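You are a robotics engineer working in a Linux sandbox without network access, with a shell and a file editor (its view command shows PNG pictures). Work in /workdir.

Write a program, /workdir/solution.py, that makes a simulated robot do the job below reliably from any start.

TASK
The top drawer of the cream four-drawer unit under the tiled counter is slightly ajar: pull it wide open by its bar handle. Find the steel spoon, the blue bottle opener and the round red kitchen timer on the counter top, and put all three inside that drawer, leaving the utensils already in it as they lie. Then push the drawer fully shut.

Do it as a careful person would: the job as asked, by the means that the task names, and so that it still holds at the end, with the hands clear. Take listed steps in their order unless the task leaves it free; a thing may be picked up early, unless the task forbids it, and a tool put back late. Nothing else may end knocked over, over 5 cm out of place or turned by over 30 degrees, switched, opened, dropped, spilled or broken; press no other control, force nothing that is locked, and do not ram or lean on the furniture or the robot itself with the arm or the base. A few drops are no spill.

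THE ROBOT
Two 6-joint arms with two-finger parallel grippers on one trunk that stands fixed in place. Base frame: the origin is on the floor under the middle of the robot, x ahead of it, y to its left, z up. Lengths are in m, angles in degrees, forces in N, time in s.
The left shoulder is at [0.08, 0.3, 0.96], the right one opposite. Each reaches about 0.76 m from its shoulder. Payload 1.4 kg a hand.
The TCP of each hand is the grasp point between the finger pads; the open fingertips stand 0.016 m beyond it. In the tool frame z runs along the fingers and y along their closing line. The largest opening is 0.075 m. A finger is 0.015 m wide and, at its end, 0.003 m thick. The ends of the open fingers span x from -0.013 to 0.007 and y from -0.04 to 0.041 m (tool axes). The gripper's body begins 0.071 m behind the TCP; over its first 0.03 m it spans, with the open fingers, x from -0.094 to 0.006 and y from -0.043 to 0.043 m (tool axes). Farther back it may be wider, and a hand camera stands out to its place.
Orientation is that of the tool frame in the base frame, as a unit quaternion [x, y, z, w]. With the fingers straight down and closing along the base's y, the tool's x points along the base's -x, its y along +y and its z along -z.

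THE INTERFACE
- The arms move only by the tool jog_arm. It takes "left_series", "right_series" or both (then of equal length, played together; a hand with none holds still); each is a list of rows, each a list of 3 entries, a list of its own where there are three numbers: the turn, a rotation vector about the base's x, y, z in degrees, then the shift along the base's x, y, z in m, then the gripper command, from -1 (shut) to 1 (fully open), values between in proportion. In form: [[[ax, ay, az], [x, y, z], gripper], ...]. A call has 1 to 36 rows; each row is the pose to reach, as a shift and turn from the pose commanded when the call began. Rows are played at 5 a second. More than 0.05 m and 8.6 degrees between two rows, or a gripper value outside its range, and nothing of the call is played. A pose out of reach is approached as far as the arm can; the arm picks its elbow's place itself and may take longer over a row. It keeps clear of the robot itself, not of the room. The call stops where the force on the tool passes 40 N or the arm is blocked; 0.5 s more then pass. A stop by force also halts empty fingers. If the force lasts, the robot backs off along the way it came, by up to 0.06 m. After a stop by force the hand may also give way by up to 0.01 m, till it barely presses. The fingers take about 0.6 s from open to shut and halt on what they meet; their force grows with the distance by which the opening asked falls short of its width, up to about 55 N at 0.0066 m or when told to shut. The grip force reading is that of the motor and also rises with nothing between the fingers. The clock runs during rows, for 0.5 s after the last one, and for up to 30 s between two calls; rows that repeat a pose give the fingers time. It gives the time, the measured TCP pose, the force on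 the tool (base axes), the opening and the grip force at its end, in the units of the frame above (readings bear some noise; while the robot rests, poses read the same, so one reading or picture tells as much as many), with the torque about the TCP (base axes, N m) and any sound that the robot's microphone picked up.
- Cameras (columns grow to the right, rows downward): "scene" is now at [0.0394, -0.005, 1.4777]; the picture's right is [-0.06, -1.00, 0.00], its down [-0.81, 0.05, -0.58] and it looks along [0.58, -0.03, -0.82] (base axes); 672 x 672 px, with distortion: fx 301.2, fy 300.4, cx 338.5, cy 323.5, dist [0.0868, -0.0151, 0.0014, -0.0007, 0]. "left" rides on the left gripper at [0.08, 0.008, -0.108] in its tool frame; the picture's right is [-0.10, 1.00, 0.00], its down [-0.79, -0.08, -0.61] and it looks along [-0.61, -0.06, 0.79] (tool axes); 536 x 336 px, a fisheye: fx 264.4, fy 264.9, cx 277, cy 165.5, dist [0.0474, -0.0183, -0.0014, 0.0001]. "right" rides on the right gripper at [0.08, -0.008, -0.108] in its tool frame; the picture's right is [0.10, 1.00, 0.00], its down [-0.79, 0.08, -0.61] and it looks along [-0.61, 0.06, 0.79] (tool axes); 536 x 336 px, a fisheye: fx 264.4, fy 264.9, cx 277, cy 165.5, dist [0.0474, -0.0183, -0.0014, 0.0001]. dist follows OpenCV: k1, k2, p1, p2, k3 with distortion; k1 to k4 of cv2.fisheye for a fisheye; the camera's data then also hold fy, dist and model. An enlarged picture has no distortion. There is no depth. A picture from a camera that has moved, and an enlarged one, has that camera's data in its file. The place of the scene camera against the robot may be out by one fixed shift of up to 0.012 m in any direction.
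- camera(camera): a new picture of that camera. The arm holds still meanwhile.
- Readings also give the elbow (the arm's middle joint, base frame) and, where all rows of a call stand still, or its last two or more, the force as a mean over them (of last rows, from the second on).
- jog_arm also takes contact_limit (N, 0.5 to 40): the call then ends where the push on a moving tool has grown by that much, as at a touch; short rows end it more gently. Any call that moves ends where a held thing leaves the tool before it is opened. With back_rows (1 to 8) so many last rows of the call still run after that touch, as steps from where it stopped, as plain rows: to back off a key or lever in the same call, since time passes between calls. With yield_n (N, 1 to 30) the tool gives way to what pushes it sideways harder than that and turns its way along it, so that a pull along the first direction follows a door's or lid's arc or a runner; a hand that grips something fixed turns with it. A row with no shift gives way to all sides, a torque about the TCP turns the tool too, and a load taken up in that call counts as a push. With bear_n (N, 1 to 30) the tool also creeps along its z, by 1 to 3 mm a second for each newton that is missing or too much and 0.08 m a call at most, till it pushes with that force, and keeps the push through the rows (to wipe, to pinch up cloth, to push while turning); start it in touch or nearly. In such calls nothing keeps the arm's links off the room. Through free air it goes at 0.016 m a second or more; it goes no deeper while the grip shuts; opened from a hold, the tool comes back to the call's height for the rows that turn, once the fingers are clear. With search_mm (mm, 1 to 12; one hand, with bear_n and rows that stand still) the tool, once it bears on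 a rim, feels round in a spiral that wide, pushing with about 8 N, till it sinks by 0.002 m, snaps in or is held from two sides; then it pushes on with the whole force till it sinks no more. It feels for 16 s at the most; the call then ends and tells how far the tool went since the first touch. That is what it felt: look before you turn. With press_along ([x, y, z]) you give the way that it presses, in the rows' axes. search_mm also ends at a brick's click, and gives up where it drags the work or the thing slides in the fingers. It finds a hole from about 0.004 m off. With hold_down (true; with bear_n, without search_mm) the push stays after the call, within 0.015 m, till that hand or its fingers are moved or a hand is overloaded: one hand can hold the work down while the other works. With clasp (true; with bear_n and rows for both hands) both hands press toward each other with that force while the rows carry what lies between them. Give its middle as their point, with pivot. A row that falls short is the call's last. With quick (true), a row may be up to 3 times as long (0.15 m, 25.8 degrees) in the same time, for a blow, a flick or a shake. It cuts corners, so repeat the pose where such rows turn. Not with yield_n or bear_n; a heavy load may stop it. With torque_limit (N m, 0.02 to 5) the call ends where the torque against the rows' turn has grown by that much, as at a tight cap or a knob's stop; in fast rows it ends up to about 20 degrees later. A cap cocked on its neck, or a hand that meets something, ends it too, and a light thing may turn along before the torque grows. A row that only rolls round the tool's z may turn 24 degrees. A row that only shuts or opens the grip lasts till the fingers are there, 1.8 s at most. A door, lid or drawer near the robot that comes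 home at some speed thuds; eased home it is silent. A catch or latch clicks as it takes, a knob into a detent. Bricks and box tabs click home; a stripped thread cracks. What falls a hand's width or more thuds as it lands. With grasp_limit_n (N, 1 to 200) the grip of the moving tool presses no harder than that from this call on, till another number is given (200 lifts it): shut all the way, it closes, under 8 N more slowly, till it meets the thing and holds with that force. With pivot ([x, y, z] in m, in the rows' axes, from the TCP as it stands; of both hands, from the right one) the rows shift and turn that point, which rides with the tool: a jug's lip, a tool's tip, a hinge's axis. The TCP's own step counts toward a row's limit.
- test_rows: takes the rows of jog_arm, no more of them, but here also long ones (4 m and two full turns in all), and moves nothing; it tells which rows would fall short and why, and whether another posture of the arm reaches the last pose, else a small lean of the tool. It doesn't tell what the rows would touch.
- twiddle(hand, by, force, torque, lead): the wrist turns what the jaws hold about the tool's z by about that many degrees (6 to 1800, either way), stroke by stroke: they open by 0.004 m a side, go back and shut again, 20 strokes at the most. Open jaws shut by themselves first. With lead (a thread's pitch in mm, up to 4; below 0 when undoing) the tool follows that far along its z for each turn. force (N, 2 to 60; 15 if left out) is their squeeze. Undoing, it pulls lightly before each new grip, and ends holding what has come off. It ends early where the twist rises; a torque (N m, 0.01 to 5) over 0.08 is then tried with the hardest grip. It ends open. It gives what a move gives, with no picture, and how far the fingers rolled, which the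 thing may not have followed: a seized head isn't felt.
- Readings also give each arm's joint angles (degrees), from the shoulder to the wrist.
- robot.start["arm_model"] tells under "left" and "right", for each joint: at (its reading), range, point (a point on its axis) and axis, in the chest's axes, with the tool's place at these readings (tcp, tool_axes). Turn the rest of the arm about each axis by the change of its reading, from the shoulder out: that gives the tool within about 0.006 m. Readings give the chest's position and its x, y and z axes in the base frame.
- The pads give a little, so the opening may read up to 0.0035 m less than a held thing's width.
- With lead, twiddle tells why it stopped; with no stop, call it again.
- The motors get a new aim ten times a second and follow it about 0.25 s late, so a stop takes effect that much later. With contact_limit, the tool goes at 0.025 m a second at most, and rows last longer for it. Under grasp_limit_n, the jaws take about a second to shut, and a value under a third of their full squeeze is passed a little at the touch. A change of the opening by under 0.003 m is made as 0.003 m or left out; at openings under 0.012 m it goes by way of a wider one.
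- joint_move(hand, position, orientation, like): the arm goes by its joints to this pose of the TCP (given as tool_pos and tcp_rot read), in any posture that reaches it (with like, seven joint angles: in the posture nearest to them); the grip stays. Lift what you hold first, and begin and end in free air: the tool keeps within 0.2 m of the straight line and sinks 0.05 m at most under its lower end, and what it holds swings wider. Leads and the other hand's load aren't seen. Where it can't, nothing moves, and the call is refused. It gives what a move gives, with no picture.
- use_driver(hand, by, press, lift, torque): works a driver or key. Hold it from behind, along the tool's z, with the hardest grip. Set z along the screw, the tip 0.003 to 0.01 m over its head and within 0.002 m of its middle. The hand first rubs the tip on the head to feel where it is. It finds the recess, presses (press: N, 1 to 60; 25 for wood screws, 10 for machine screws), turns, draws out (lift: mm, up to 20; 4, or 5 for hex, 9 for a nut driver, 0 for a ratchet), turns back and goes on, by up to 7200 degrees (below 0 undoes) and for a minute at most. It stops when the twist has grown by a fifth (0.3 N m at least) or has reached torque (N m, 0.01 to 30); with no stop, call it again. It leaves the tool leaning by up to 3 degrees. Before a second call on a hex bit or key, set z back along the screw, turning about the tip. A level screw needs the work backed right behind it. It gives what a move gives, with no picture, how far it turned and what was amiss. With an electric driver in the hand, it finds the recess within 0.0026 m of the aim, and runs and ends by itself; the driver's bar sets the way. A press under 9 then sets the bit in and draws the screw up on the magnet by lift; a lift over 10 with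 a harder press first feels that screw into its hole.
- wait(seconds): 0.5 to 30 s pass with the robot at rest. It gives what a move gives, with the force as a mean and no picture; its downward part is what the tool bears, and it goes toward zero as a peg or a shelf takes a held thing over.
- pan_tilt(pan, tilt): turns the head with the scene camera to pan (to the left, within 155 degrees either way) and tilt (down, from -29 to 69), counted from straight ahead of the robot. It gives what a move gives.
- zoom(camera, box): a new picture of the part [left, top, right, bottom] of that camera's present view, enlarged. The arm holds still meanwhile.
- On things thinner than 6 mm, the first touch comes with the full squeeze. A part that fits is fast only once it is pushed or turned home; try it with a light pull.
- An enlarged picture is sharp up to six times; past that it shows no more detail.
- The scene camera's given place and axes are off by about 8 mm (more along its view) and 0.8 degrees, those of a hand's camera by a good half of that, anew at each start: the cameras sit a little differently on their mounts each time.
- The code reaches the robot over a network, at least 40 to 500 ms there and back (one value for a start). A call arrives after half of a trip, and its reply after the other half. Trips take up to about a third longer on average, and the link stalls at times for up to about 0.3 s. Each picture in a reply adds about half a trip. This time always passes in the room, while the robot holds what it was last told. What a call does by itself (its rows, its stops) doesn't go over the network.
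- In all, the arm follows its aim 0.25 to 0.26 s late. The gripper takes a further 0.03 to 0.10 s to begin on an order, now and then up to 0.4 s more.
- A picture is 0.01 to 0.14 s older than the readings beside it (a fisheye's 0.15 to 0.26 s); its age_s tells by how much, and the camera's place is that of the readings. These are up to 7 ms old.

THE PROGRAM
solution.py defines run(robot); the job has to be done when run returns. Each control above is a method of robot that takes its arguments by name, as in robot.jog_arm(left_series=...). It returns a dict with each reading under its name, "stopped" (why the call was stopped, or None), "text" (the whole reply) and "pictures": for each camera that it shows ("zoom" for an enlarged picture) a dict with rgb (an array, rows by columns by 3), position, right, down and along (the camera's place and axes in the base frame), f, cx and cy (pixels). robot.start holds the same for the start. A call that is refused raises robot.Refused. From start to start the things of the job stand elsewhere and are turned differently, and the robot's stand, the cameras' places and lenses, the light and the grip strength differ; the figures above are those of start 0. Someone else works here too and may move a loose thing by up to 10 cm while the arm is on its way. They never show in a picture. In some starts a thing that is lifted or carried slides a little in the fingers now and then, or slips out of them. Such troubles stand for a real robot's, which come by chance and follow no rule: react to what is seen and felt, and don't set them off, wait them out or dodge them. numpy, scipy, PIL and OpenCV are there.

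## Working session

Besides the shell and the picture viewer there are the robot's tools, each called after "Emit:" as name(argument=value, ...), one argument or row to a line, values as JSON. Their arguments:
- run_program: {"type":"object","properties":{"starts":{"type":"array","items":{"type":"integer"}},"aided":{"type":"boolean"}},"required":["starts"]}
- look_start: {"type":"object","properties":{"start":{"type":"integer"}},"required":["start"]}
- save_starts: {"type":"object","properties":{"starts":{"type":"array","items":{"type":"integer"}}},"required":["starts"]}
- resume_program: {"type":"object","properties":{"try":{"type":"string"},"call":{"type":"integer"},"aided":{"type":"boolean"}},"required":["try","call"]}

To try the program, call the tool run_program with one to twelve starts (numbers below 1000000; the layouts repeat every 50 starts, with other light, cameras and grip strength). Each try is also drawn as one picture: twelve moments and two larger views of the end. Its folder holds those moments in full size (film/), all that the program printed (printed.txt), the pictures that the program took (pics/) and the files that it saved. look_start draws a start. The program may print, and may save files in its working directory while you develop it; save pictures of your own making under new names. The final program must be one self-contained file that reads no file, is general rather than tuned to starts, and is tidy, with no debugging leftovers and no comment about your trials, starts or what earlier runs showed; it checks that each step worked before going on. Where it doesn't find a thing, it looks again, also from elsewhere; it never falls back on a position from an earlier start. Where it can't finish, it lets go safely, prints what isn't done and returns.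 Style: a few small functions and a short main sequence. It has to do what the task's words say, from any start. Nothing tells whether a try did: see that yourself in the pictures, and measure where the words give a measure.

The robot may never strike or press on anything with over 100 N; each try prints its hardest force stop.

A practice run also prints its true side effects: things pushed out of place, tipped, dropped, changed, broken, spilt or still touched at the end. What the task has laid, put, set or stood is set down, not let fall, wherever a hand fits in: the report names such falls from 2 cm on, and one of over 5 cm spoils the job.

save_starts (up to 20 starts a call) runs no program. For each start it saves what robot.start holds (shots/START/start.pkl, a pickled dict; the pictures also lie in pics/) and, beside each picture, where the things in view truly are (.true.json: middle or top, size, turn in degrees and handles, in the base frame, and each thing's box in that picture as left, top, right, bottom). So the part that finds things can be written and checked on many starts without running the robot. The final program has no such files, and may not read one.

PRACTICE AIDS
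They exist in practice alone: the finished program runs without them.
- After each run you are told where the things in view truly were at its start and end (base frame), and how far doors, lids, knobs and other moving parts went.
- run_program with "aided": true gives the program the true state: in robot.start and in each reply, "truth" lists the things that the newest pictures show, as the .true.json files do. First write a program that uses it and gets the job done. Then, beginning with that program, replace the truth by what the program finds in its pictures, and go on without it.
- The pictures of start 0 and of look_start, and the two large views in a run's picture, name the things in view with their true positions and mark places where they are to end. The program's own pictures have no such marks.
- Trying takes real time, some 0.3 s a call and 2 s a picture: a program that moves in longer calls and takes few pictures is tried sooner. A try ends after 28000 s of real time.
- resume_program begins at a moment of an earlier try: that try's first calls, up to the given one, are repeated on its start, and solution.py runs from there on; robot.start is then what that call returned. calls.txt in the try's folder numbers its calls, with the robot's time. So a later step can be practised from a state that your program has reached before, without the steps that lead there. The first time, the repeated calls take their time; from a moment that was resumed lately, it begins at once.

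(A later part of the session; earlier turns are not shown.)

```bash
cd /workdir && cat build.sh && wc -l dev/*.py && cat dev/a_core.py
```

```text
#!/bin/bash
cd /workdir
if [ "$1" = final ]; then cat dev/a_core.py dev/b_cam.py dev/c_plan.py dev/d_arm.py dev/e_job.py | grep -v '# dbg$' > solution.py
else cat dev/a_core.py dev/b_cam.py dev/c_plan.py dev/d_arm.py dev/e_job.py dev/z_dbg.py > solution.py; fi
python -c "import ast;ast.parse(open('solution.py').read())"; wc -l solution.py
  294 dev/a_core.py
  167 dev/b_cam.py
  224 dev/c_plan.py
  103 dev/d_arm.py
  276 dev/e_job.py
   28 dev/exp1.py
   33 dev/exp2.py
   10 dev/exp3.py
   92 dev/exp4.py
   72 dev/exp5.py
   94 dev/exp6.py
   29 dev/exp7.py
   11 dev/g3.py
   19 dev/g4.py
    6 dev/g5.py
   21 dev/geo1.py
   11 dev/geo2.py
   75 dev/kin.py
   29 dev/lib.py
   27 dev/off1.py
   23 dev/show.py
   18 dev/t1.py
   34 dev/t10.py
   17 dev/t11.py
   35 dev/t2.py
   20 dev/t3.py
   31 dev/t4.py
   14 dev/t5.py
    7 dev/t6.py
   20 dev/t7.py
   12 dev/t8.py
    8 dev/t9.py
   17 dev/truth.py
   10 dev/v.py
   39 dev/z_dbg.py
 1926 total
"""Open the top drawer, put the timer, the opener and the spoon in it, and shut it again."""
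from dataclasses import dataclass
from itertools import combinations
from typing import Callable

import cv2
import numpy as np
from scipy import ndimage
from scipy.spatial.transform import Rotation

UP = np.array([0.0, 0.0, 1.0])

# The arms: mounts, link lengths, joint ranges and the gripper's opening.
MOUNT = {"left": np.array([0.06, 0.3, 0.96]), "right": np.array([0.06, -0.3, 0.96])}
SHOULDER, UPPER, FORE, WRIST, HAND, CRANK = 0.02, 0.264, 0.2522, 0.0742, 0.166, 0.0445
STRAIGHT = np.radians(13.77)
Q_LOW = np.radians([-140, -80, 13.77, -86, -80, -115])
Q_HIGH = np.radians([140, 115, 172, 86, 80, 115])
WIDEST = 0.075

# The furniture: heights, and sizes measured from the middle of the drawer's bar.
COUNTER, FLOOR, RIM, PANEL_TOP, BAR = 0.9, 0.754, 0.82, 0.855, 0.789
BAR_SHUT, TRAVEL, CLUTTER = 0.008, 0.475, 0.285
PANEL, FRONT, BACK, SIDE, HALF, WALL = 0.046, 0.064, 0.554, 0.255, 0.297, 0.3


class Trouble(Exception):
    """A step did not work."""


# ---------------------------------------------------------------- geometry

def unit(v):
    return v / np.linalg.norm(v, axis=-1, keepdims=True)


def heading(yaw):
    return np.stack([np.cos(yaw), np.sin(yaw), np.zeros_like(yaw)], -1)


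def grid(*axes):
    """Every combination of the given values, as one flat array for each."""
    return [a.ravel() for a in np.meshgrid(*axes, indexing="ij")]


def degrees(first, last, step):
    return np.radians(np.arange(first, last + 0.1, step))


def orient(yaw, tilt, lean):
    """Fingers down and closing across yaw, then swung towards yaw by tilt and to its left by lean."""
    angles = np.stack(np.broadcast_arrays(yaw, lean, np.pi - tilt), -1)
    return Rotation.from_euler("ZXY", angles).as_matrix()


def solve(hand, p, R):
    """Joint angles for tool poses, and the reach to spare there (below 0: not reachable)."""
    x, z = R[..., 0], R[..., 2]
    w = p - HAND * z - CRANK * x - MOUNT[hand]
    yaw = np.arctan2(w[..., 1], w[..., 0])
    out, left = heading(yaw), heading(yaw + np.pi / 2)
    pitch = np.arctan2((z * out).sum(-1), z[..., 2]) % (2 * np.pi)
    r = np.hypot(w[..., 0], w[..., 1]) - SHOULDER - WRIST * np.sin(pitch)
    h = w[..., 2] - WRIST * np.cos(pitch)
    span = np.hypot(r, h)
    bend = np.arccos(np.clip((span ** 2 - UPPER ** 2 - FORE ** 2) / (2 * UPPER * FORE), -1, 1))
    lift = np.arctan2(r, h) - np.arctan2(FORE * np.sin(bend), UPPER + FORE * np.cos(bend))
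    level = np.cos(pitch)[..., None] * out - np.sin(pitch)[..., None] * UP
    roll = np.arctan2((np.cross(level, x) * z).sum(-1), (level * x).sum(-1))
    side = np.arcsin(np.clip((z * left).sum(-1), -1, 1))
    q = np.stack([yaw, lift, bend + STRAIGHT, pitch - lift - bend - STRAIGHT, side, roll], -1)
    room = np.minimum(q - Q_LOW, Q_HIGH - q).min(-1)
    return q, np.minimum(UPPER + FORE - span, 0.1 * room)


def forward(hand, q):
    """Tool poses for joint angles, and points along the arm's links."""
    yaw, lift, elbow, wrist, side, roll = np.moveaxis(q[..., None], -2, 0)
    out, left = heading(yaw[..., 0]), heading(yaw[..., 0] + np.pi / 2)

    def way(pitch):
        return np.sin(pitch) * out + np.cos(pitch) * UP

    pitch = lift + elbow + wrist
    a = MOUNT[hand] + SHOULDER * out
    b = a + UPPER * way(lift)
    c = b + FORE * way(lift + elbow - STRAIGHT)
    d = c + WRIST * way(pitch)
    z, level = np.cos(side) * way(pitch) + np.sin(side) * left, way(pitch + np.pi / 2)
    x = np.cos(roll) * level + np.sin(roll) * np.cross(z, level)
    links = np.stack([b, (2 * b + c) / 3, (b + 2 * c) / 3, c, d, d - 0.055 * level], -2)
    return d + HAND * z + CRANK * x, np.stack([x, np.cross(z, x), z], -1), links


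def hand_balls(width, tips=False):
    """The gripper, with or without its fingertips, as balls (x, y, z, radius) in the tool frame."""
    half = width / 2
    finger = [(-0.002, half + 0.002, 0.009, 0.008)] * tips + [
              (-0.002, half + 0.004, -0.012, 0.007), (-0.027, half + 0.004, -0.014, 0.007),
              (-0.007, half + 0.016, -0.046, 0.014), (-0.045, half + 0.016, -0.046, 0.014),
              (-0.082, half + 0.016, -0.05, 0.014), (-0.005, 0.034, -0.068, 0.012),
              (-0.083, 0.034, -0.068, 0.012)]
    body = [(-0.045, 0, -0.095, 0.036), (-0.045, 0, -0.135, 0.031), (0.015, 0, -0.115, 0.008),
            (0.045, 0, -0.115, 0.008), (0.084, 0, -0.113, 0.018)]
    return np.array(finger + [(x, -y, z, r) for x, y, z, r in finger] + body)


def tip_drop(R, width):
    """How far the lowest corner of the fingertips lies under the TCP."""
    corners = np.array(grid([-0.009, 0.005], [-width / 2 - 0.002, width / 2 + 0.002], [0.016]))
    return -(R[..., 2, :] @ corners).min(-1)


# ---------------------------------------------------------------- shapes

def ring(middle, a, b):
    turn = degrees(0, 345, 15)[:, None]
    return middle + np.cos(turn) * a + np.sin(turn) * b


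def rod(shade, *sections):
    """Convex parts between oval sections (x, z, half width, half height), each with the shade it is drawn in."""
    rings = [ring([x, 0, z], [0, wide, 0], [0, 0, high]) for x, z, wide, high in sections]
    return [(np.r_[a, b], shade) for a, b in zip(rings, rings[1:])]


def drum(shade, *sections):
    return [(np.concatenate([ring([0, 0, z], [r, 0, 0], [0, r, 0]) for z, r in sections]), shade)]


def block(shade, xs, ys, zs):
    return [(np.array(grid(xs, ys, zs)).T, shade)]


def plate(shade, z, *corners):
    return [(np.array([(x, side * y, z) for x, y in corners for side in (-1, 1)]), shade)]


def fingers(width):
    """The two fingers in the tool frame."""
    sections = [(0.016, -0.001, 0.005, 0.002), (-0.011, -0.025, 0.005, 0.008), (-0.045, -0.06, 0.005, 0.022)]
    return [(np.array([(x, side * (width / 2 + y), z) for z, back, face, thick in pair
                       for x in (back, face) for y in (0, thick)]), 1)
            for side in (-1, 1) for pair in zip(sections, sections[1:])]


def placed(parts, p, R):
    return [(p + points @ R.T, shade) for points, shade in parts]


def turned(yaw):
    return Rotation.from_euler("z", yaw).as_matrix()


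def red(r, g, b):
    return 4 * (r - np.maximum(g, 1.3 * b)) / (r + 20) - 0.6


def blue(r, g, b):
    return 5 * (b - r) / (b + 20) - 0.7


def grey(r, g, b):
    return 3 - 7 * np.ptp([r, g, b], axis=0) / (np.max([r, g, b], axis=0) + 20)


def dark(r, g, b):
    return 2 - 2.5 * g / np.percentile(g, 90)


def pale(r, g, b):
    warmth = (r - b) / (r + b + 20)
    return 12 * (np.median(warmth) - warmth)


@dataclass(frozen=True, eq=False)
class Kind:
    name: str
    parts: list  # its look, from where it is gripped; parts of shade 1 are in its colour
    colour: Callable
    balls: list  # the room that it takes, as (along, height, radius)
    fit: float  # the least fit at which it counts as seen
    width: float = 0  # between the fingers
    opening: float = 0
    grip_height: float = 0


SPOON = Kind(
    "spoon",
    rod(1, (-0.093, 0.001, 0.003, 0.001), (-0.088, 0.001, 0.007, 0.001), (-0.078, 0.002, 0.008, 0.001),
        (-0.038, 0.009, 0.0055, 0.001), (0, 0.0145, 0.0035, 0.001), (0.022, 0.01, 0.0035, 0.001))
    + [(np.r_[ring([0.049, 0, 0.009], [0.028, 0, 0], [0, 0.018, 0]),
              ring([0.049, 0, 0.002], [0.014, 0, 0], [0, 0.009, 0])], 1)],
    grey, [(-0.084, 0.008, 0.009), (-0.063, 0.008, 0.009), (-0.042, 0.008, 0.008), (-0.021, 0.008, 0.008),
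           (0, 0.008, 0.008), (0.019, 0.008, 0.008), (0.038, 0.008, 0.017), (0.06, 0.008, 0.018)],
    fit=0.36, width=0.007, opening=0.034, grip_height=0.012)
OPENER = Kind(
    "bottle opener",
    plate(2, 0.005, (0.031, 0.008), (0.04, 0.02), (0.066, 0.02), (0.072, 0.014))
    + plate(0, 0.005, (0.039, 0.006), (0.044, 0.014), (0.064, 0.013))
    + rod(2, (0.017, 0.008, 0.006, 0.006), (0.032, 0.007, 0.004, 0.004))
    + rod(1, (-0.068, 0.012, 0.005, 0.005), (-0.058, 0.012, 0.0105, 0.0105), (-0.04, 0.011, 0.011, 0.011),
          (0.017, 0.008, 0.007, 0.007)),
    blue, [(-0.058, 0.011, 0.011), (-0.038, 0.011, 0.012), (-0.018, 0.011, 0.011), (0, 0.011, 0.01),
           (0.022, 0.009, 0.009), (0.051, 0.006, 0.022)],
    fit=0.15, width=0.017, opening=0.042, grip_height=0.009)
TIMER = Kind(
    "timer", drum(2, (0, 0.031), (0.049, 0.03)) + drum(1, (0.049, 0.03), (0.057, 0.028), (0.062, 0.02)),
    red, [(0, 0.031, 0.033)], fit=0.2, width=0.062, opening=WIDEST, grip_height=0.024)
CUP = Kind(
    "measuring cup",
    drum(1, (0, 0.035), (0.052, 0.039)) + drum(3, (0.052, 0.039)) + plate(2, 0.05, (0.04, 0.008), (0.12, 0.01)),
    None, [(0, 0.038, 0.04), (0.055, 0.048, 0.011), (0.075, 0.048, 0.011), (0.095, 0.048, 0.011), (0.113, 0.048, 0.011)],
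    fit=0.3)
WANTED = SPOON, OPENER, TIMER
HANDLE = (placed(rod(1, (-0.096, 0, 0.006, 0.006), (0.096, 0, 0.006, 0.006)), 0, turned(np.pi / 2))
          + block(1, [0, PANEL], [-0.083, -0.077], [-0.003, 0.003]) + block(1, [0, PANEL], [0.077, 0.083], [-0.003, 0.003]))
DRAWER = (block(2, [PANEL, FRONT], [-HALF, HALF], [PANEL_TOP - BAR]) + block(3, [PANEL], [-HALF, HALF], [-0.069, 0.066])
          + block(2, [PANEL], [-0.258, 0.258], [-0.032, 0.031]) + HANDLE)


# ---------------------------------------------------------------- the room

@dataclass
class Thing:
    kind: Kind
    at: np.ndarray  # on the surface, under where it is gripped
    yaw: float  # from its handle to its head

    def balls(self):
        return np.array([[*(self.at + a * heading(self.yaw) + h * UP), r] for a, h, r in self.kind.balls])

    def parts(self):
        return placed(self.kind.parts, self.at, turned(self.yaw))


class Kitchen:
    """The furniture's frame: u into the counter from its edge, v to the left from the drawer's middle."""
    CELL = 0.002

    def __init__(self, origin, yaw, out):
        self.origin, self.yaw, self.out = origin, yaw, out
        self.u, self.v = heading(yaw), heading(yaw + np.pi / 2)
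        self.things = {}
        self.free = None  # over the drawer's floor: the distance to the flat utensils in it

    def point(self, u, v, z):
        return self.origin + np.multiply.outer(u, self.u) + np.multiply.outer(v, self.v) + np.multiply.outer(z, UP)

    def local(self, p):
        return (p - self.origin) @ np.stack([self.u, self.v, UP], -1)

    @property
    def bar_u(self):
        return BAR_SHUT - self.out

    def free_floor(self, p):
        """The distance from points, seen from above, to what lies in the drawer."""
        u, v, _ = np.moveaxis(self.local(p), -1, 0)
        rows = np.clip(((u - self.bar_u - FRONT) / self.CELL).astype(int), 0, self.free.shape[0] - 1)
        cols = np.clip(((v + SIDE) / self.CELL).astype(int), 0, self.free.shape[1] - 1)
        return self.free[rows, cols]

    def distance(self, p, out=None, ignore=None):
        """The distance from points to the furniture, the loose things and the robot's own stand."""
        u, v, z = np.moveaxis(self.local(p).astype(np.float32), -1, 0)
        x, y = p[..., 0], np.abs(p[..., 1])
        inside = u - BAR_SHUT + (self.out if out is None else out)
        wide = np.abs(v)

        def box(*gaps):
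            worst = np.maximum.reduce(gaps)
            return np.where(worst < 0, worst, np.sqrt(sum(np.maximum(g, 0) ** 2 for g in gaps)))

        found = [box(-u, z - COUNTER, COUNTER - 0.038 - z), box(BAR_SHUT + PANEL - u, z - COUNTER),
                 box(CLUTTER - u, z - COUNTER - 0.045), WALL - v - 0.08 * (z > COUNTER + 0.04),
                 box(PANEL - inside, inside - FRONT, wide - HALF, z - PANEL_TOP, FLOOR - 0.04 - z),
                 box(FRONT - inside, np.abs(wide - SIDE - 0.007) - 0.007, z - RIM, FLOOR - 0.04 - z),
                 box(FRONT - inside, wide - SIDE, z - FLOOR, FLOOR - 0.04 - z),
                 box(x - 0.155, y - 0.4, z - 0.895, 0.86 - z), np.hypot(x + 0.03, y) - 0.11]
        if self.free is not None:
            found.append(box(self.free_floor(p), z - FLOOR - 0.026, FRONT - inside, wide - SIDE))
        for kind, thing in self.things.items():
            if kind is not ignore:
                found += [np.linalg.norm(p - ball[:3], axis=-1) - ball[3] for ball in thing.balls()]
        return np.minimum.reduce(found)

    def clearance(self, hand, q, balls, **options):
        """How far the arm, with these balls on its tool, keeps from everything at joint angles q."""
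        p, R, links = forward(hand, q)
        points = np.concatenate([p[..., None, :] + balls[:, :3] @ np.swapaxes(R, -1, -2), links], -2)
        radii = np.r_[balls[:, 3], np.full(links.shape[-2], 0.04)]
        return (self.distance(points, **options) - radii).min(-1)
```

```bash
cd /workdir && cat dev/b_cam.py
```

```text
# ---------------------------------------------------------------- pictures

def project(pic, points):
    """Pixels (column, row) of points in the base frame."""
    d = points - pic["position"]
    x, y, z = d @ pic["right"], d @ pic["down"], d @ pic["along"]
    k = pic.get("dist")
    if pic.get("model") == "fisheye":
        angle = np.arctan2(np.hypot(x, y), z)
        scale = angle * np.polyval([*k[3::-1], 1], angle ** 2) / (np.hypot(x, y) + 1e-12)
    else:
        z = np.maximum(z, 1e-3)
        scale = (1 if k is None else np.polyval([k[1], k[0], 1], np.minimum((x * x + y * y) / z ** 2, 3))) / z
    return np.stack([pic["cx"] + pic["f"] * x * scale, pic["cy"] + pic.get("fy", pic["f"]) * y * scale], -1)


def enlarge(robot, view, points):
    """An enlarged picture of the part of the scene camera's view that holds these points."""
    pixels = project(view, points)
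    size = view["rgb"].shape[0]
    half = min(np.ptp(pixels, axis=0).max() / 2 + 4, size / 2)
    middle = np.clip((pixels.min(0) + pixels.max(0)) / 2, half, size - half)
    return robot.zoom(camera="scene", box=[int(a) for a in (*(middle - half), *(middle + half))])["pictures"]["zoom"]


def flatten(pic, at, axes, size, cell, border=cv2.BORDER_REPLICATE):
    """The picture as it would lie on the plane through at, so many cells to either side along its two axes."""
    a, b = (np.arange(-n, n + 1) * cell for n in size)
    pixels = project(pic, at + a[None, :, None] * axes[0] + b[:, None, None] * axes[1]).astype(np.float32)
    return cv2.remap(pic["rgb"].astype(np.float32), pixels, None, cv2.INTER_LINEAR, borderMode=border)


def edges(image, faint):
    """For each pixel a vector that tells how an edge runs there, whichever of its sides is brighter."""
    image = cv2.GaussianBlur(image, (0, 0), 1)
    slope = np.atleast_3d(cv2.Sobel(image, -1, 1, 0) + 1j * cv2.Sobel(image, -1, 0, 1)) / 8
    square = (slope ** 2).mean(-1)
    square /= np.abs(square) + faint ** 2
    return np.dstack([square.real, square.imag]).astype(np.float32)


def match(pic, shapes, at, axes, reach, cell, colour=None, pull=0):
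    """Slide the drawing of each shape over the picture, along a plane through at; pull favours small shifts.

    Returns the best fit (0 to 1), the index of its shape and the shift that it took.
    """
    eye, axes = pic["position"], np.array(axes)
    normal = np.cross(*axes)

    def on_plane(points):
        return (eye + (points - eye) * ((at - eye) @ normal / ((points - eye) @ normal))[:, None] - at) @ axes.T / cell

    outlines = [[(on_plane(points), shade) for points, shade in shape] for shape in shapes]
    half = np.max([np.abs(xy).max(0) for outline in outlines for xy, _ in outline], 0).astype(int) + 5
    steps = np.ceil(np.divide(reach, cell)).astype(int)
    flat = flatten(pic, at, axes, half + steps, cell)
    seen = edges(np.log(flat + 10), 0.02)
    tint = colour and np.clip(colour(*np.moveaxis(flat, -1, 0)), 0, 1).astype(np.float32)
    weight = 1 - pull * np.add.outer(*(np.linspace(-1, 1, 2 * n + 1) ** 2 for n in steps[::-1]))
    best = (0, 0, np.zeros(3))
    for index, outline in enumerate(outlines):
        fine = np.zeros(6 * half[::-1] + 3, np.float32)
        for xy, shade in outline:
            cv2.fillConvexPoly(fine, cv2.convexHull(np.int32(48 * (xy + half) + 16)), shade, shift=4)
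        drawing = cv2.resize(fine, None, fx=1 / 3, fy=1 / 3, interpolation=cv2.INTER_AREA)
        drawn = edges(drawing, 0.3)
        fit = cv2.matchTemplate(seen, drawn / np.linalg.norm(drawn, axis=-1).sum(), cv2.TM_CCORR)
        if colour:
            inside = cv2.resize(np.float32(fine == 1), None, fx=1 / 3, fy=1 / 3, interpolation=cv2.INTER_AREA)
            rim = cv2.dilate(inside, np.ones((9, 9))) - inside
            pattern = inside / inside.sum() - (colour is not grey) * rim / rim.sum()
            fit *= np.maximum(cv2.matchTemplate(tint, pattern, cv2.TM_CCORR), 0)
        _, score, _, place = cv2.minMaxLoc(fit * weight)
        if score > best[0]:
            best = score, index, (place - steps) * cell @ axes
    return best


def locate(pic, parts, at, reach, colour=None, depths=(-0.012, 0, 0.012)):
    """Fit a shape close to where it is expected. Returns the fit, and how far off its point at is seen."""
    ray = unit(at - pic["position"])
    right = unit(np.cross(pic["down"], ray))
    axes = np.array([right, np.cross(ray, right), ray])
    moves = np.array(grid([-0.08, 0, 0.08], [0], [-0.08, 0, 0.08], depths)).T
    turns = Rotation.from_rotvec(moves[:, :3] @ axes).as_matrix()
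    shapes = [placed(placed(parts, -at, np.eye(3)), at + move[3] * ray, turn) for move, turn in zip(moves, turns)]
    fit, index, shift = match(pic, shapes, at, axes[:2], (reach, reach), 0.001, colour, pull=0.3)
    return fit, shift * (1 + moves[index, 3] / np.linalg.norm(at - pic["position"])) + moves[index, 3] * ray


def shifted(pic, shift):
    return {**pic, "position": pic["position"] - shift}


def find_fingers(pic, p, R, width, reach):
    """How well a picture shows the fingertips, and how far from where they are read."""
    return locate(pic, placed(fingers(width), p, R), p + 0.016 * R[:, 2], reach, dark, [0])


def find_counter(view):
    """The frame of the counter, from its bright top's front edge and the place where that ends on the left."""
    def steps(yaw):
        axes = heading(yaw), heading(yaw + np.pi / 2)
        flat = flatten(view, COUNTER * UP, axes, (200, 200), 0.005, cv2.BORDER_CONSTANT)
        light = np.log(flat.min(-1) + 10)
        step = np.minimum(light[:, 5:], light[:, 3:-2]) - np.maximum(light[:, 2:-3], light[:, :-5])
        bright = flat[:, 5:, 1] > 0.7 * np.percentile(view["rgb"][..., 1], 90)
        return (np.clip(step, 0, 0.4) * bright * (flat[:, :-5, 1] > 0))[:, 250:]

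    yaw = max(degrees(-80, 30, 1), key=lambda a: steps(a).sum(0).max())
    yaw = max(yaw + degrees(-1, 1, 0.2), key=lambda a: steps(a).sum(0).max())
    step = steps(yaw)
    edge = step.sum(0).argmax()
    along = step[:, edge - 1:edge + 2].max(1) - 0.15
    end = (np.cumsum(along) - np.minimum.accumulate(np.cumsum(along))).argmax()
    return Kitchen(0.005 * ((edge + 51.5) * heading(yaw) + (end - 200) * heading(yaw + np.pi / 2))
                   - WALL * heading(yaw + np.pi / 2), yaw, 0.05)


def find_bar(pic, kitchen, parts, outs, slack):
    """The middle of the drawer's bar as (u, v, z), sought near these extensions and slack to either side, or None."""
    def fit_near(bar, reach, cell):
        fit, _, shift = match(pic, [placed(parts, bar, turned(kitchen.yaw))], bar, (kitchen.u, kitchen.v), reach, cell)
        return fit, bar + shift

    rough = [fit_near(kitchen.point(BAR_SHUT - out, 0, BAR), (0.04, slack), 0.002)[1] for out in outs]
    fit, bar = max((fit_near(bar, (0.006, 0.006), 0.001) for bar in rough), key=lambda found: found[0])
    note('bar', fit, kitchen.local(bar))  # dbg
    return kitchen.local(bar) if fit > 0.25 else None


def find_thing(pic, kind, middle, axes, reach):
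    """The thing of this kind that fits best on the level patch about middle, or None."""
    thing = Thing(kind, middle, 0)
    for turns, reach, cell in ((degrees(0, 354, 6), reach, 0.002), (degrees(-6, 6, 1.5), (0.012, 0.012), 0.001)):
        yaws = [0] if kind is TIMER else thing.yaw + turns
        shapes = [Thing(kind, thing.at, yaw).parts() for yaw in yaws]
        fit, index, shift = match(pic, shapes, thing.at + kind.balls[0][1] * UP, axes, reach, cell, kind.colour)
        thing = Thing(kind, thing.at + shift, yaws[index])
    seen(kind, fit, thing, pic)  # dbg
    return thing if fit > kind.fit else None


def map_floor(pic, kitchen):
    """The distance to the nearest flat utensil, for each cell of the open drawer's floor."""
    u, v = np.meshgrid(kitchen.bar_u + np.arange(FRONT, BACK, kitchen.CELL), np.arange(-SIDE, SIDE, kitchen.CELL),
                       indexing="ij")
    eye = kitchen.local(pic["position"])

    def sight(height):
        share = (height - FLOOR) / (eye[2] - FLOOR)
        return u + share * (eye[0] - u), v + share * (eye[1] - v)

    visible = ((np.minimum(sight(PANEL_TOP)[0], u) > kitchen.bar_u + FRONT + 0.012) & (sight(COUNTER - 0.04)[0] < -0.012)
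               & (np.maximum(np.abs(sight(RIM)[1]), np.abs(v)) < SIDE - 0.016))
    light = cv2.GaussianBlur(np.log(pic["rgb"].astype(np.float32) + 20), (0, 0), 1)
    slope = np.hypot(cv2.Sobel(light, -1, 1, 0), cv2.Sobel(light, -1, 0, 1)).max(-1) / 8
    for thing in kitchen.things.values():
        for points, _ in thing.parts():
            outline = cv2.convexHull(np.int32(project(pic, points)))
            cv2.polylines(cv2.fillConvexPoly(slope, outline, 0), [outline], True, 0, thickness=15)
    pixels = project(pic, kitchen.point(u, v, FLOOR + 0.005)).astype(np.float32)
    busy = np.uint8(visible & (cv2.remap(slope, pixels, None, cv2.INTER_LINEAR) > 0.035))
    busy = ndimage.binary_fill_holes(cv2.morphologyEx(busy, cv2.MORPH_CLOSE, np.ones((5, 5))))
    labels, _ = ndimage.label(ndimage.binary_opening(ndimage.binary_erosion(busy), np.ones((6, 1))))
    return kitchen.CELL * ndimage.distance_transform_edt((labels == 0) | (np.bincount(labels.ravel())[labels] < 40))
```

```bash
cd /workdir && cat dev/c_plan.py dev/d_arm.py
```

```text
# ---------------------------------------------------------------- planning

@dataclass
class Grasp:
    yaw: float
    tilt: float
    lean: float
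    offset: np.ndarray  # from the thing's place to the TCP
    clear: float
    score: float

    @property
    def R(self):
        return orient(self.yaw, self.tilt, self.lean)


@dataclass
class Move:
    thing: Thing
    grasp: Grasp
    goal: Thing
    p: np.ndarray  # the tool's pose that sets the thing on its goal
    R: np.ndarray
    score: float


def hover_gaps(kind):
    """How far short of a grip the hand stops to look."""
    return (0.085, 0.06) if kind is TIMER else (0.065, 0.04)


def plan_grasps(kitchen, thing):
    """The ways for the right hand to grip a thing where it lies, best first."""
    kind = thing.kind
    if kind is TIMER:
        yaw, tilt, lean, height = grid(degrees(-180, 170, 10), degrees(0, 64, 4), degrees(-6, 6, 6),
                                       [kind.grip_height, 0.033, 0.042])
        R = orient(yaw, tilt, lean)
        offset = height[:, None] * UP
        cost = 0.4 * (height - kind.grip_height) + 0.03 * np.abs(lean)
    else:
        yaw, tilt, lean, slide = grid(thing.yaw + np.r_[degrees(-12, 12, 6), degrees(168, 192, 6)],
                                      degrees(-25, 55, 5), degrees(-35, 35, 5), [-0.018, -0.008, 0.004])
        R = orient(yaw, tilt, lean)
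        sink = (kind.grip_height - tip_drop(R, kind.opening)) / R[:, 2, 2]
        offset = (slide[:, None] * heading(thing.yaw) + kind.grip_height * UP
                  - (sink[:, None] * R[..., 2]) + 0.003 * R[..., 0])
        cost = 0.04 * lean ** 2 + 0.04 * np.abs(np.sin(yaw - thing.yaw)) + 0.3 * np.abs(slide + 0.008)
    q, spare = solve("right", thing.at + offset - np.reshape([0, *hover_gaps(kind)], (-1, 1, 1)) * R[..., 2], R)
    spare = spare.min(0)
    ok = np.flatnonzero(spare > 0.002)
    clear = kitchen.clearance("right", q[:, ok], hand_balls(kind.opening), ignore=kind).min(0)
    score = np.minimum(clear, 0.015) + np.minimum(spare[ok], 0.015) - cost[ok] - 0.012 * (tilt[ok] - 0.15) ** 2
    return [Grasp(yaw[i], tilt[i], lean[i], offset[i], c, s)
            for s, c, i in sorted(zip(score, clear, ok), reverse=True) if c > 0.003]


def floor_room(kitchen, kind, at, yaw):
    """The room that a thing would have about it at each of these places in the drawer."""
    room = np.ones(len(at))
    for along, _, radius in kind.balls:
        part = at + along * heading(yaw)
        u, v, _ = kitchen.local(part).T
        gaps = [kitchen.free_floor(part), u - kitchen.bar_u - FRONT, SIDE - np.abs(v), -u]
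        for other in kitchen.things.values():
            if other.kind is not kind and other.at[2] < COUNTER:
                allowed = 0.006 * (other.kind in WANTED)
                gaps += [np.linalg.norm((part - ball[:3])[:, :2], axis=1) - ball[3] + allowed for ball in other.balls()]
        room = np.minimum(room, np.min(gaps, 0) - radius)
    return room


def plan_goals(kitchen, thing, grasp):
    """Moves to well-spread places on the drawer's free floor for a thing held with this grasp, best first."""
    kind = thing.kind
    flip = np.pi * (np.cos(grasp.yaw - thing.yaw) < 0)
    depth, v, yaw = grid(np.arange(FRONT + 0.02, -kitchen.bar_u, 0.008), np.arange(0.02 - SIDE, SIDE, 0.008),
                         kitchen.yaw + degrees(0, 350, 10))
    at = kitchen.point(kitchen.bar_u + depth, v, FLOOR)
    room = floor_room(kitchen, kind, at, yaw)
    tilts, leans = (degrees(-5, 5, 5), [0.0]) if kind is TIMER else (degrees(-10, 10, 10), degrees(-24, 24, 12))
    i, tilt, lean = grid(np.flatnonzero(room > 0.005), tilts, leans)
    R = orient(yaw[i] + flip, grasp.tilt + tilt, grasp.lean + lean)
    p = at[i] + R @ (grasp.R.T @ (grasp.offset - kind.grip_height * UP)) + kind.grip_height * UP
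    p[:, 2] = np.maximum(p[:, 2], FLOOR + tip_drop(R, kind.width))
    q, spare = solve("right", np.stack([p, p + 0.09 * UP]), R)
    spare = spare.min(0)
    score = (np.minimum(room[i], 0.022) + 0.5 * np.minimum(spare, 0.012)
             - 0.03 * np.abs(tilt) - 0.008 * np.abs(lean) - 0.02 * (grasp.lean + lean) ** 2)
    ok = np.flatnonzero(spare > 0.002)
    ok = ok[np.argsort(-score[ok])[:15000]]
    clear = kitchen.clearance("right", q[:, ok], hand_balls(min(kind.width + 0.014, WIDEST)), ignore=kind).min(0)
    score[ok] += 1.5 * np.minimum(clear, 0.018)
    ok = ok[clear > 0.003]
    ok = ok[np.argsort(-score[ok])]
    cells = np.stack([depth / 0.02, v / 0.03, (yaw % np.pi) / 0.3 * (kind is not TIMER)], -1)[i[ok]].round()
    return [Move(thing, grasp, Thing(kind, at[i[n]], yaw[i[n]]), p[n], R[n], score[n] + grasp.score)
            for n in ok[np.sort(np.unique(cells, axis=0, return_index=True)[1])]]


def list_moves(kitchen, thing):
    """The best moves for a thing, from several grasps that differ."""
    tried, moves = [], []
    for grasp in plan_grasps(kitchen, thing):
        key = np.array([np.cos(grasp.yaw - thing.yaw) * (thing.kind is not TIMER), grasp.tilt, grasp.lean])
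        if len(tried) < 8 and len(moves) < 300 and all(np.abs(key - other).max() > 0.15 for other in tried):
            tried.append(key)
            moves += plan_goals(kitchen, thing, grasp)[:80]
    return sorted(moves, key=lambda move: -move.score)[:150]


def plan_move(kitchen, things):
    """The move to make next, chosen so that the other things find room too; None if there is none."""
    options = [moves for moves in (list_moves(kitchen, thing) for thing in things) if moves]
    if not options:
        return None
    picks = np.ix_(*(range(len(moves)) for moves in options))
    balls = [np.array([move.goal.balls() for move in moves]) for moves in options]
    total = sum(np.array([move.score for move in moves])[pick] for moves, pick in zip(options, picks))
    for i, j in combinations(range(len(options)), 2):
        a, b = balls[i][:, None, :, None], balls[j][None, :, None, :]
        gap = (np.linalg.norm(a[..., :2] - b[..., :2], axis=-1) - a[..., 3] - b[..., 3]).min((2, 3))
        total = total + (np.minimum(gap, 0.018) + 3 * np.minimum(gap, 0))[picks[i], picks[j]]
    chosen = [moves[n] for moves, n in zip(options, np.unravel_index(total.argmax(), total.shape))]
    note('packing', chosen)  # dbg
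    return max(chosen, key=lambda move: min(move.grasp.clear, 0.01) - 0.002 * WANTED.index(move.thing.kind))


def plan_show(kitchen, eye, target):
    """Joint angles at which the right hand shows its fingertips to the scene camera near target, or None."""
    across = [-0.12, -0.06, 0, 0.06]
    u, v, z, yaw, tilt, lean = grid(across, across, [0, 0.04, 0.08], degrees(-120, 120, 20), degrees(-30, 45, 15),
                                    degrees(-30, 30, 15))
    p, R = kitchen.point(u, v, z) - kitchen.origin + target, orient(yaw, tilt, lean)
    sight = (unit(p - eye)[:, None] @ R)[:, 0]
    q, spare = solve("right", p, R)
    ok = np.flatnonzero((spare > 0.015) & (sight[:, 0] < -0.75) & (sight[:, 2] > -0.2) & (sight[:, 2] < 0.55))
    ok = ok[kitchen.clearance("right", q[ok], hand_balls(0.04, tips=True)) > 0.04]
    cost = (np.linalg.norm(p - target, axis=1) + 0.05 * np.abs(sight[:, 1])
            + 0.03 * (np.abs(lean) + np.abs(q[:, 4])) + 0.01 * np.abs(q[:, 5]))
    return q[ok[cost[ok].argmin()]] if len(ok) else None


def plan_slide(kitchen, widest):
    """A grip on the bar that the left arm can keep from where it is to widest: a function from extension to pose."""
    side, along, tilt, first, last = (a[:, None] for a in grid(
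        [-1, 1], [-0.04, 0, 0.04], degrees(-30, 30, 10), degrees(45, 80, 7), degrees(-10, 60, 10)))

    def pose(out, i=slice(None)):
        lean = first[i] + (last[i] - first[i]) * np.clip(out / widest, 0, 1)
        R = orient((kitchen.yaw + side[i] * np.pi / 2 + 0 * lean).ravel(), (tilt[i] + 0 * lean).ravel(),
                   (-side[i] * lean).ravel()).reshape(*lean.shape, 3, 3)
        return kitchen.point(BAR_SHUT - out + 0 * lean, along[i] + 0 * lean, BAR + 0 * lean) + 0.004 * R[..., 2], R

    outs = np.linspace(kitchen.out - 0.01, widest, 9)
    q, spare = solve("left", *pose(outs))
    clear = kitchen.clearance("left", q, hand_balls(0.03), out=outs[:, None])
    spare, clear = spare.min(1), clear.min(1)
    score = (np.minimum(spare, 0.02) + np.minimum(clear, 0.025) - (spare < 0.003) - (clear < 0.01)
             - (0.008 * np.abs(tilt) + 0.005 * np.abs(first - last) + 0.05 * np.abs(along))[:, 0])
    best = score.argmax()
    return (lambda out: pose(np.atleast_1d(out), best)) if score[best] > -0.5 else None


def plan_opening(kitchen):
    """The widest opening that keeps the drawer off the robot's column, and the grip for it."""
    for widest in np.arange(TRAVEL - 0.015, 0.3, -0.015):
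        u, v, _ = kitchen.local(np.zeros(3))
        if np.hypot(max(BAR_SHUT + PANEL - widest - u, 0), max(abs(v) - HALF, 0)) > 0.125:
            slide = plan_slide(kitchen, widest)
            if slide:
                return widest, slide
    raise Trouble("the left arm cannot draw the drawer wide open")


def plan_push(kitchen):
    """The arm, and its pose, that best presses the shut drawer's front with its fingertips."""
    side, along, tilt, lean = grid([-1, 1], [-0.22, -0.17, 0.17], degrees(-40, 40, 10), degrees(50, 85, 7))
    R = orient(kitchen.yaw + side * np.pi / 2, tilt, -side * lean)
    p = kitchen.point(BAR_SHUT + PANEL + 0.005, along, BAR) - 0.016 * R[..., 2]
    plans = []
    for hand in MOUNT:
        q, spare = solve(hand, p, R)
        spare = np.minimum(spare, solve(hand, p - 0.09 * kitchen.u, R)[1])
        clear = kitchen.clearance(hand, q, hand_balls(0), out=0)
        score = np.minimum(spare, 0.04) + 2 * np.minimum(clear, 0.02) + 0.03 * (R[..., 2] @ kitchen.u)
        best = score.argmax()
        plans.append((score[best], hand, p[best], R[best]))
    return max(plans, key=lambda plan: plan[0])[1:]


def plan_route(kitchen, hand, start, goal, balls, held=None):
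    """Joint angles to pass on the way. A held thing is kept level, low and over the counter or the drawer."""
    def cost(vias):
        ends = np.broadcast_to(np.stack([start, goal]), (len(vias), 2, 6))
        way = np.concatenate([ends[:, :1], vias, ends[:, 1:]], 1)
        q = way[:, :-1, None] + np.linspace(0.05, 1, 12)[:, None] * np.diff(way, axis=1)[:, :, None]
        clear = kitchen.clearance(hand, q, balls, ignore=held)
        p, R, _ = forward(hand, q)
        steps = np.linalg.norm(np.diff(p.reshape(len(p), -1, 3), axis=1, prepend=p[:, :1, 0]), axis=-1)
        each = 600 * np.maximum(0.035 - clear, 0) ** 2 + 40 * np.maximum(0.008 - clear, 0)
        if held:
            u, v, z = np.moveaxis(kitchen.local(p), -1, 0)
            beside = np.maximum(np.abs(v) - SIDE + 0.05, kitchen.bar_u + FRONT + 0.04 - u)
            each += 8 * np.clip(np.minimum(beside, 0.05 - u), 0, 0.1) + 1.5 * np.maximum(z - COUNTER, 0)
            each += 2 * np.linalg.norm(R[..., 2, :] - forward(hand, start)[1][2], axis=-1) ** 2
        each = each.reshape(steps.shape) * (steps + 0.01) / 0.3
        return each.sum(1) + 0.03 * np.linalg.norm(np.diff(way, axis=1), axis=-1).sum(1), clear.min((1, 2))

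    rng = np.random.default_rng(0)
    best = start + np.array([[0.25], [0.5], [0.75]]) * (goal - start)
    if not held and cost(best[None])[1][0] > 0.035:
        return [goal]
    for spread in np.geomspace(0.5, 0.05, 12):
        noise = rng.normal(size=(120, 3, 6)) * rng.integers(0, 2, (120, 3, 1)) + rng.normal(size=(120, 1, 6))
        vias = np.clip(best + spread * rng.uniform(0, 1, (120, 1, 1)) * noise, Q_LOW + 0.1, Q_HIGH - 0.02)
        vias[0] = best
        costs, clear = cost(vias)
        best = vias[costs.argmin()]
        clearest = clear[costs.argmin()]  # dbg
    note('route', hand, held, clearest)  # dbg
    return [*best, goal]


# ---------------------------------------------------------------- moving

class Arm:
    def __init__(self, robot, hand):
        self.robot, self.hand, self.state = robot, hand, robot.start
        self.opening = WIDEST
        self.folded = np.radians([0 if hand == "left" else -60, -40, 120, 70, 0, 0])

    @property
    def p(self):
        return np.array(self.state[self.hand + "_tool_pos"])

    @property
    def R(self):
        return Rotation.from_quat(self.state[self.hand + "_tcp_rot"]).as_matrix()

    @property
    def q(self):
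        return solve(self.hand, self.p, self.R)[0]

    @property
    def width(self):
        return self.state[self.hand + "_width"]

    @property
    def force(self):
        return np.array(self.state[self.hand + "_contact_force"])

    def play(self, places, turns, **limits):
        """Pass through these tool poses; returns why it was stopped, or None."""
        p, R = self.p, self.R
        for i in range(0, len(places), 36):
            poses = list(zip(places[i:i + 36], turns[i:i + 36]))
            rows = [[Rotation.from_matrix(S @ R.T).as_rotvec(degrees=True).tolist(), (s - p).tolist(),
                     2 * self.opening / WIDEST - 1] for s, S in poses]
            self.state = self.robot.jog_arm(**{self.hand + "_series": rows}, **limits)
            if self.state["stopped"]:
                return self.state["stopped"]
            p, R = poses[-1]
        return None

    def line(self, p, R=None, step=0.025, **limits):
        turn = np.zeros(3) if R is None else Rotation.from_matrix(R @ self.R.T).as_rotvec()
        count = int(max(np.linalg.norm(p - self.p) / step, np.linalg.norm(turn) / 0.1)) + 1
        share = np.arange(1, count + 1)[:, None] / count
        return self.play(self.p + share * (p - self.p), Rotation.from_rotvec(share * turn).as_matrix() @ self.R,
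                         **limits)

    def settle(self, p, R, within=0.002):
        """Go to a pose close by, making up for the soft joints."""
        for _ in range(4):
            if np.linalg.norm(p - self.p) < within or self.line(p, R):
                return

    def follow(self, way, step=0.035):
        """Swing through these joint angles; returns why it was stopped, or None."""
        way = np.array([self.q, *way])
        fine = np.concatenate([np.linspace(a, b, 200) for a, b in zip(way, way[1:])])
        p, R, _ = forward(self.hand, fine)
        turns = Rotation.from_matrix(R[1:] @ np.swapaxes(R[:-1], 1, 2)).magnitude()
        rows = np.cumsum(np.maximum(np.linalg.norm(np.diff(p, axis=0), axis=1) / step, turns / 0.12))
        picks = np.minimum(np.searchsorted(rows, np.linspace(0, rows[-1], int(rows[-1]) + 2)[1:]) + 1, len(p) - 1)
        return self.play(p[picks], R[picks])

    def travel(self, kitchen, goal):
        self.check(self.follow(plan_route(kitchen, self.hand, self.q, goal, hand_balls(self.opening, tips=True))))

    def reach(self, kitchen, p, R):
        self.travel(kitchen, solve(self.hand, p, R)[0])
        self.settle(p, R)

    def rest(self, kitchen):
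        self.travel(kitchen, self.folded)

    def fold(self):
        """From the starting pose: rise over the counter's height, then draw back out of the view."""
        self.check(self.line(self.p + [-0.01, 0, 0.07]))
        self.check(self.follow([np.r_[self.q[0], self.folded[1:]], self.folded]))

    def check(self, stopped):
        if stopped:
            raise Trouble(f"the {self.hand} arm was stopped: {stopped}")

    def grip(self, opening):
        self.opening = min(opening, WIDEST)
        self.play([self.p], [self.R])

    def touch_down(self, lowest, force=3):
        """Let the tool creep down until it rests on something."""
        while self.p[2] > lowest:
            before = self.p[2]
            self.check(self.play([self.p] * 6, [self.R] * 6, bear_n=force, press_along=[0, 0, -1]))
            note('touch', self.p[2] - before, self.force)  # dbg
            if before - self.p[2] < 0.008:
                return

    def look(self):
        """A picture from the hand's camera, whose place is corrected by where it shows the fingers."""
        pic = self.robot.camera(camera=self.hand)["pictures"][self.hand]
        fit, shift = find_fingers(pic, self.p, self.R, self.width, 0.012)
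        note('hand', self.hand, fit, shift @ self.R)  # dbg
        return shifted(pic, shift * (fit > 0.1))
```

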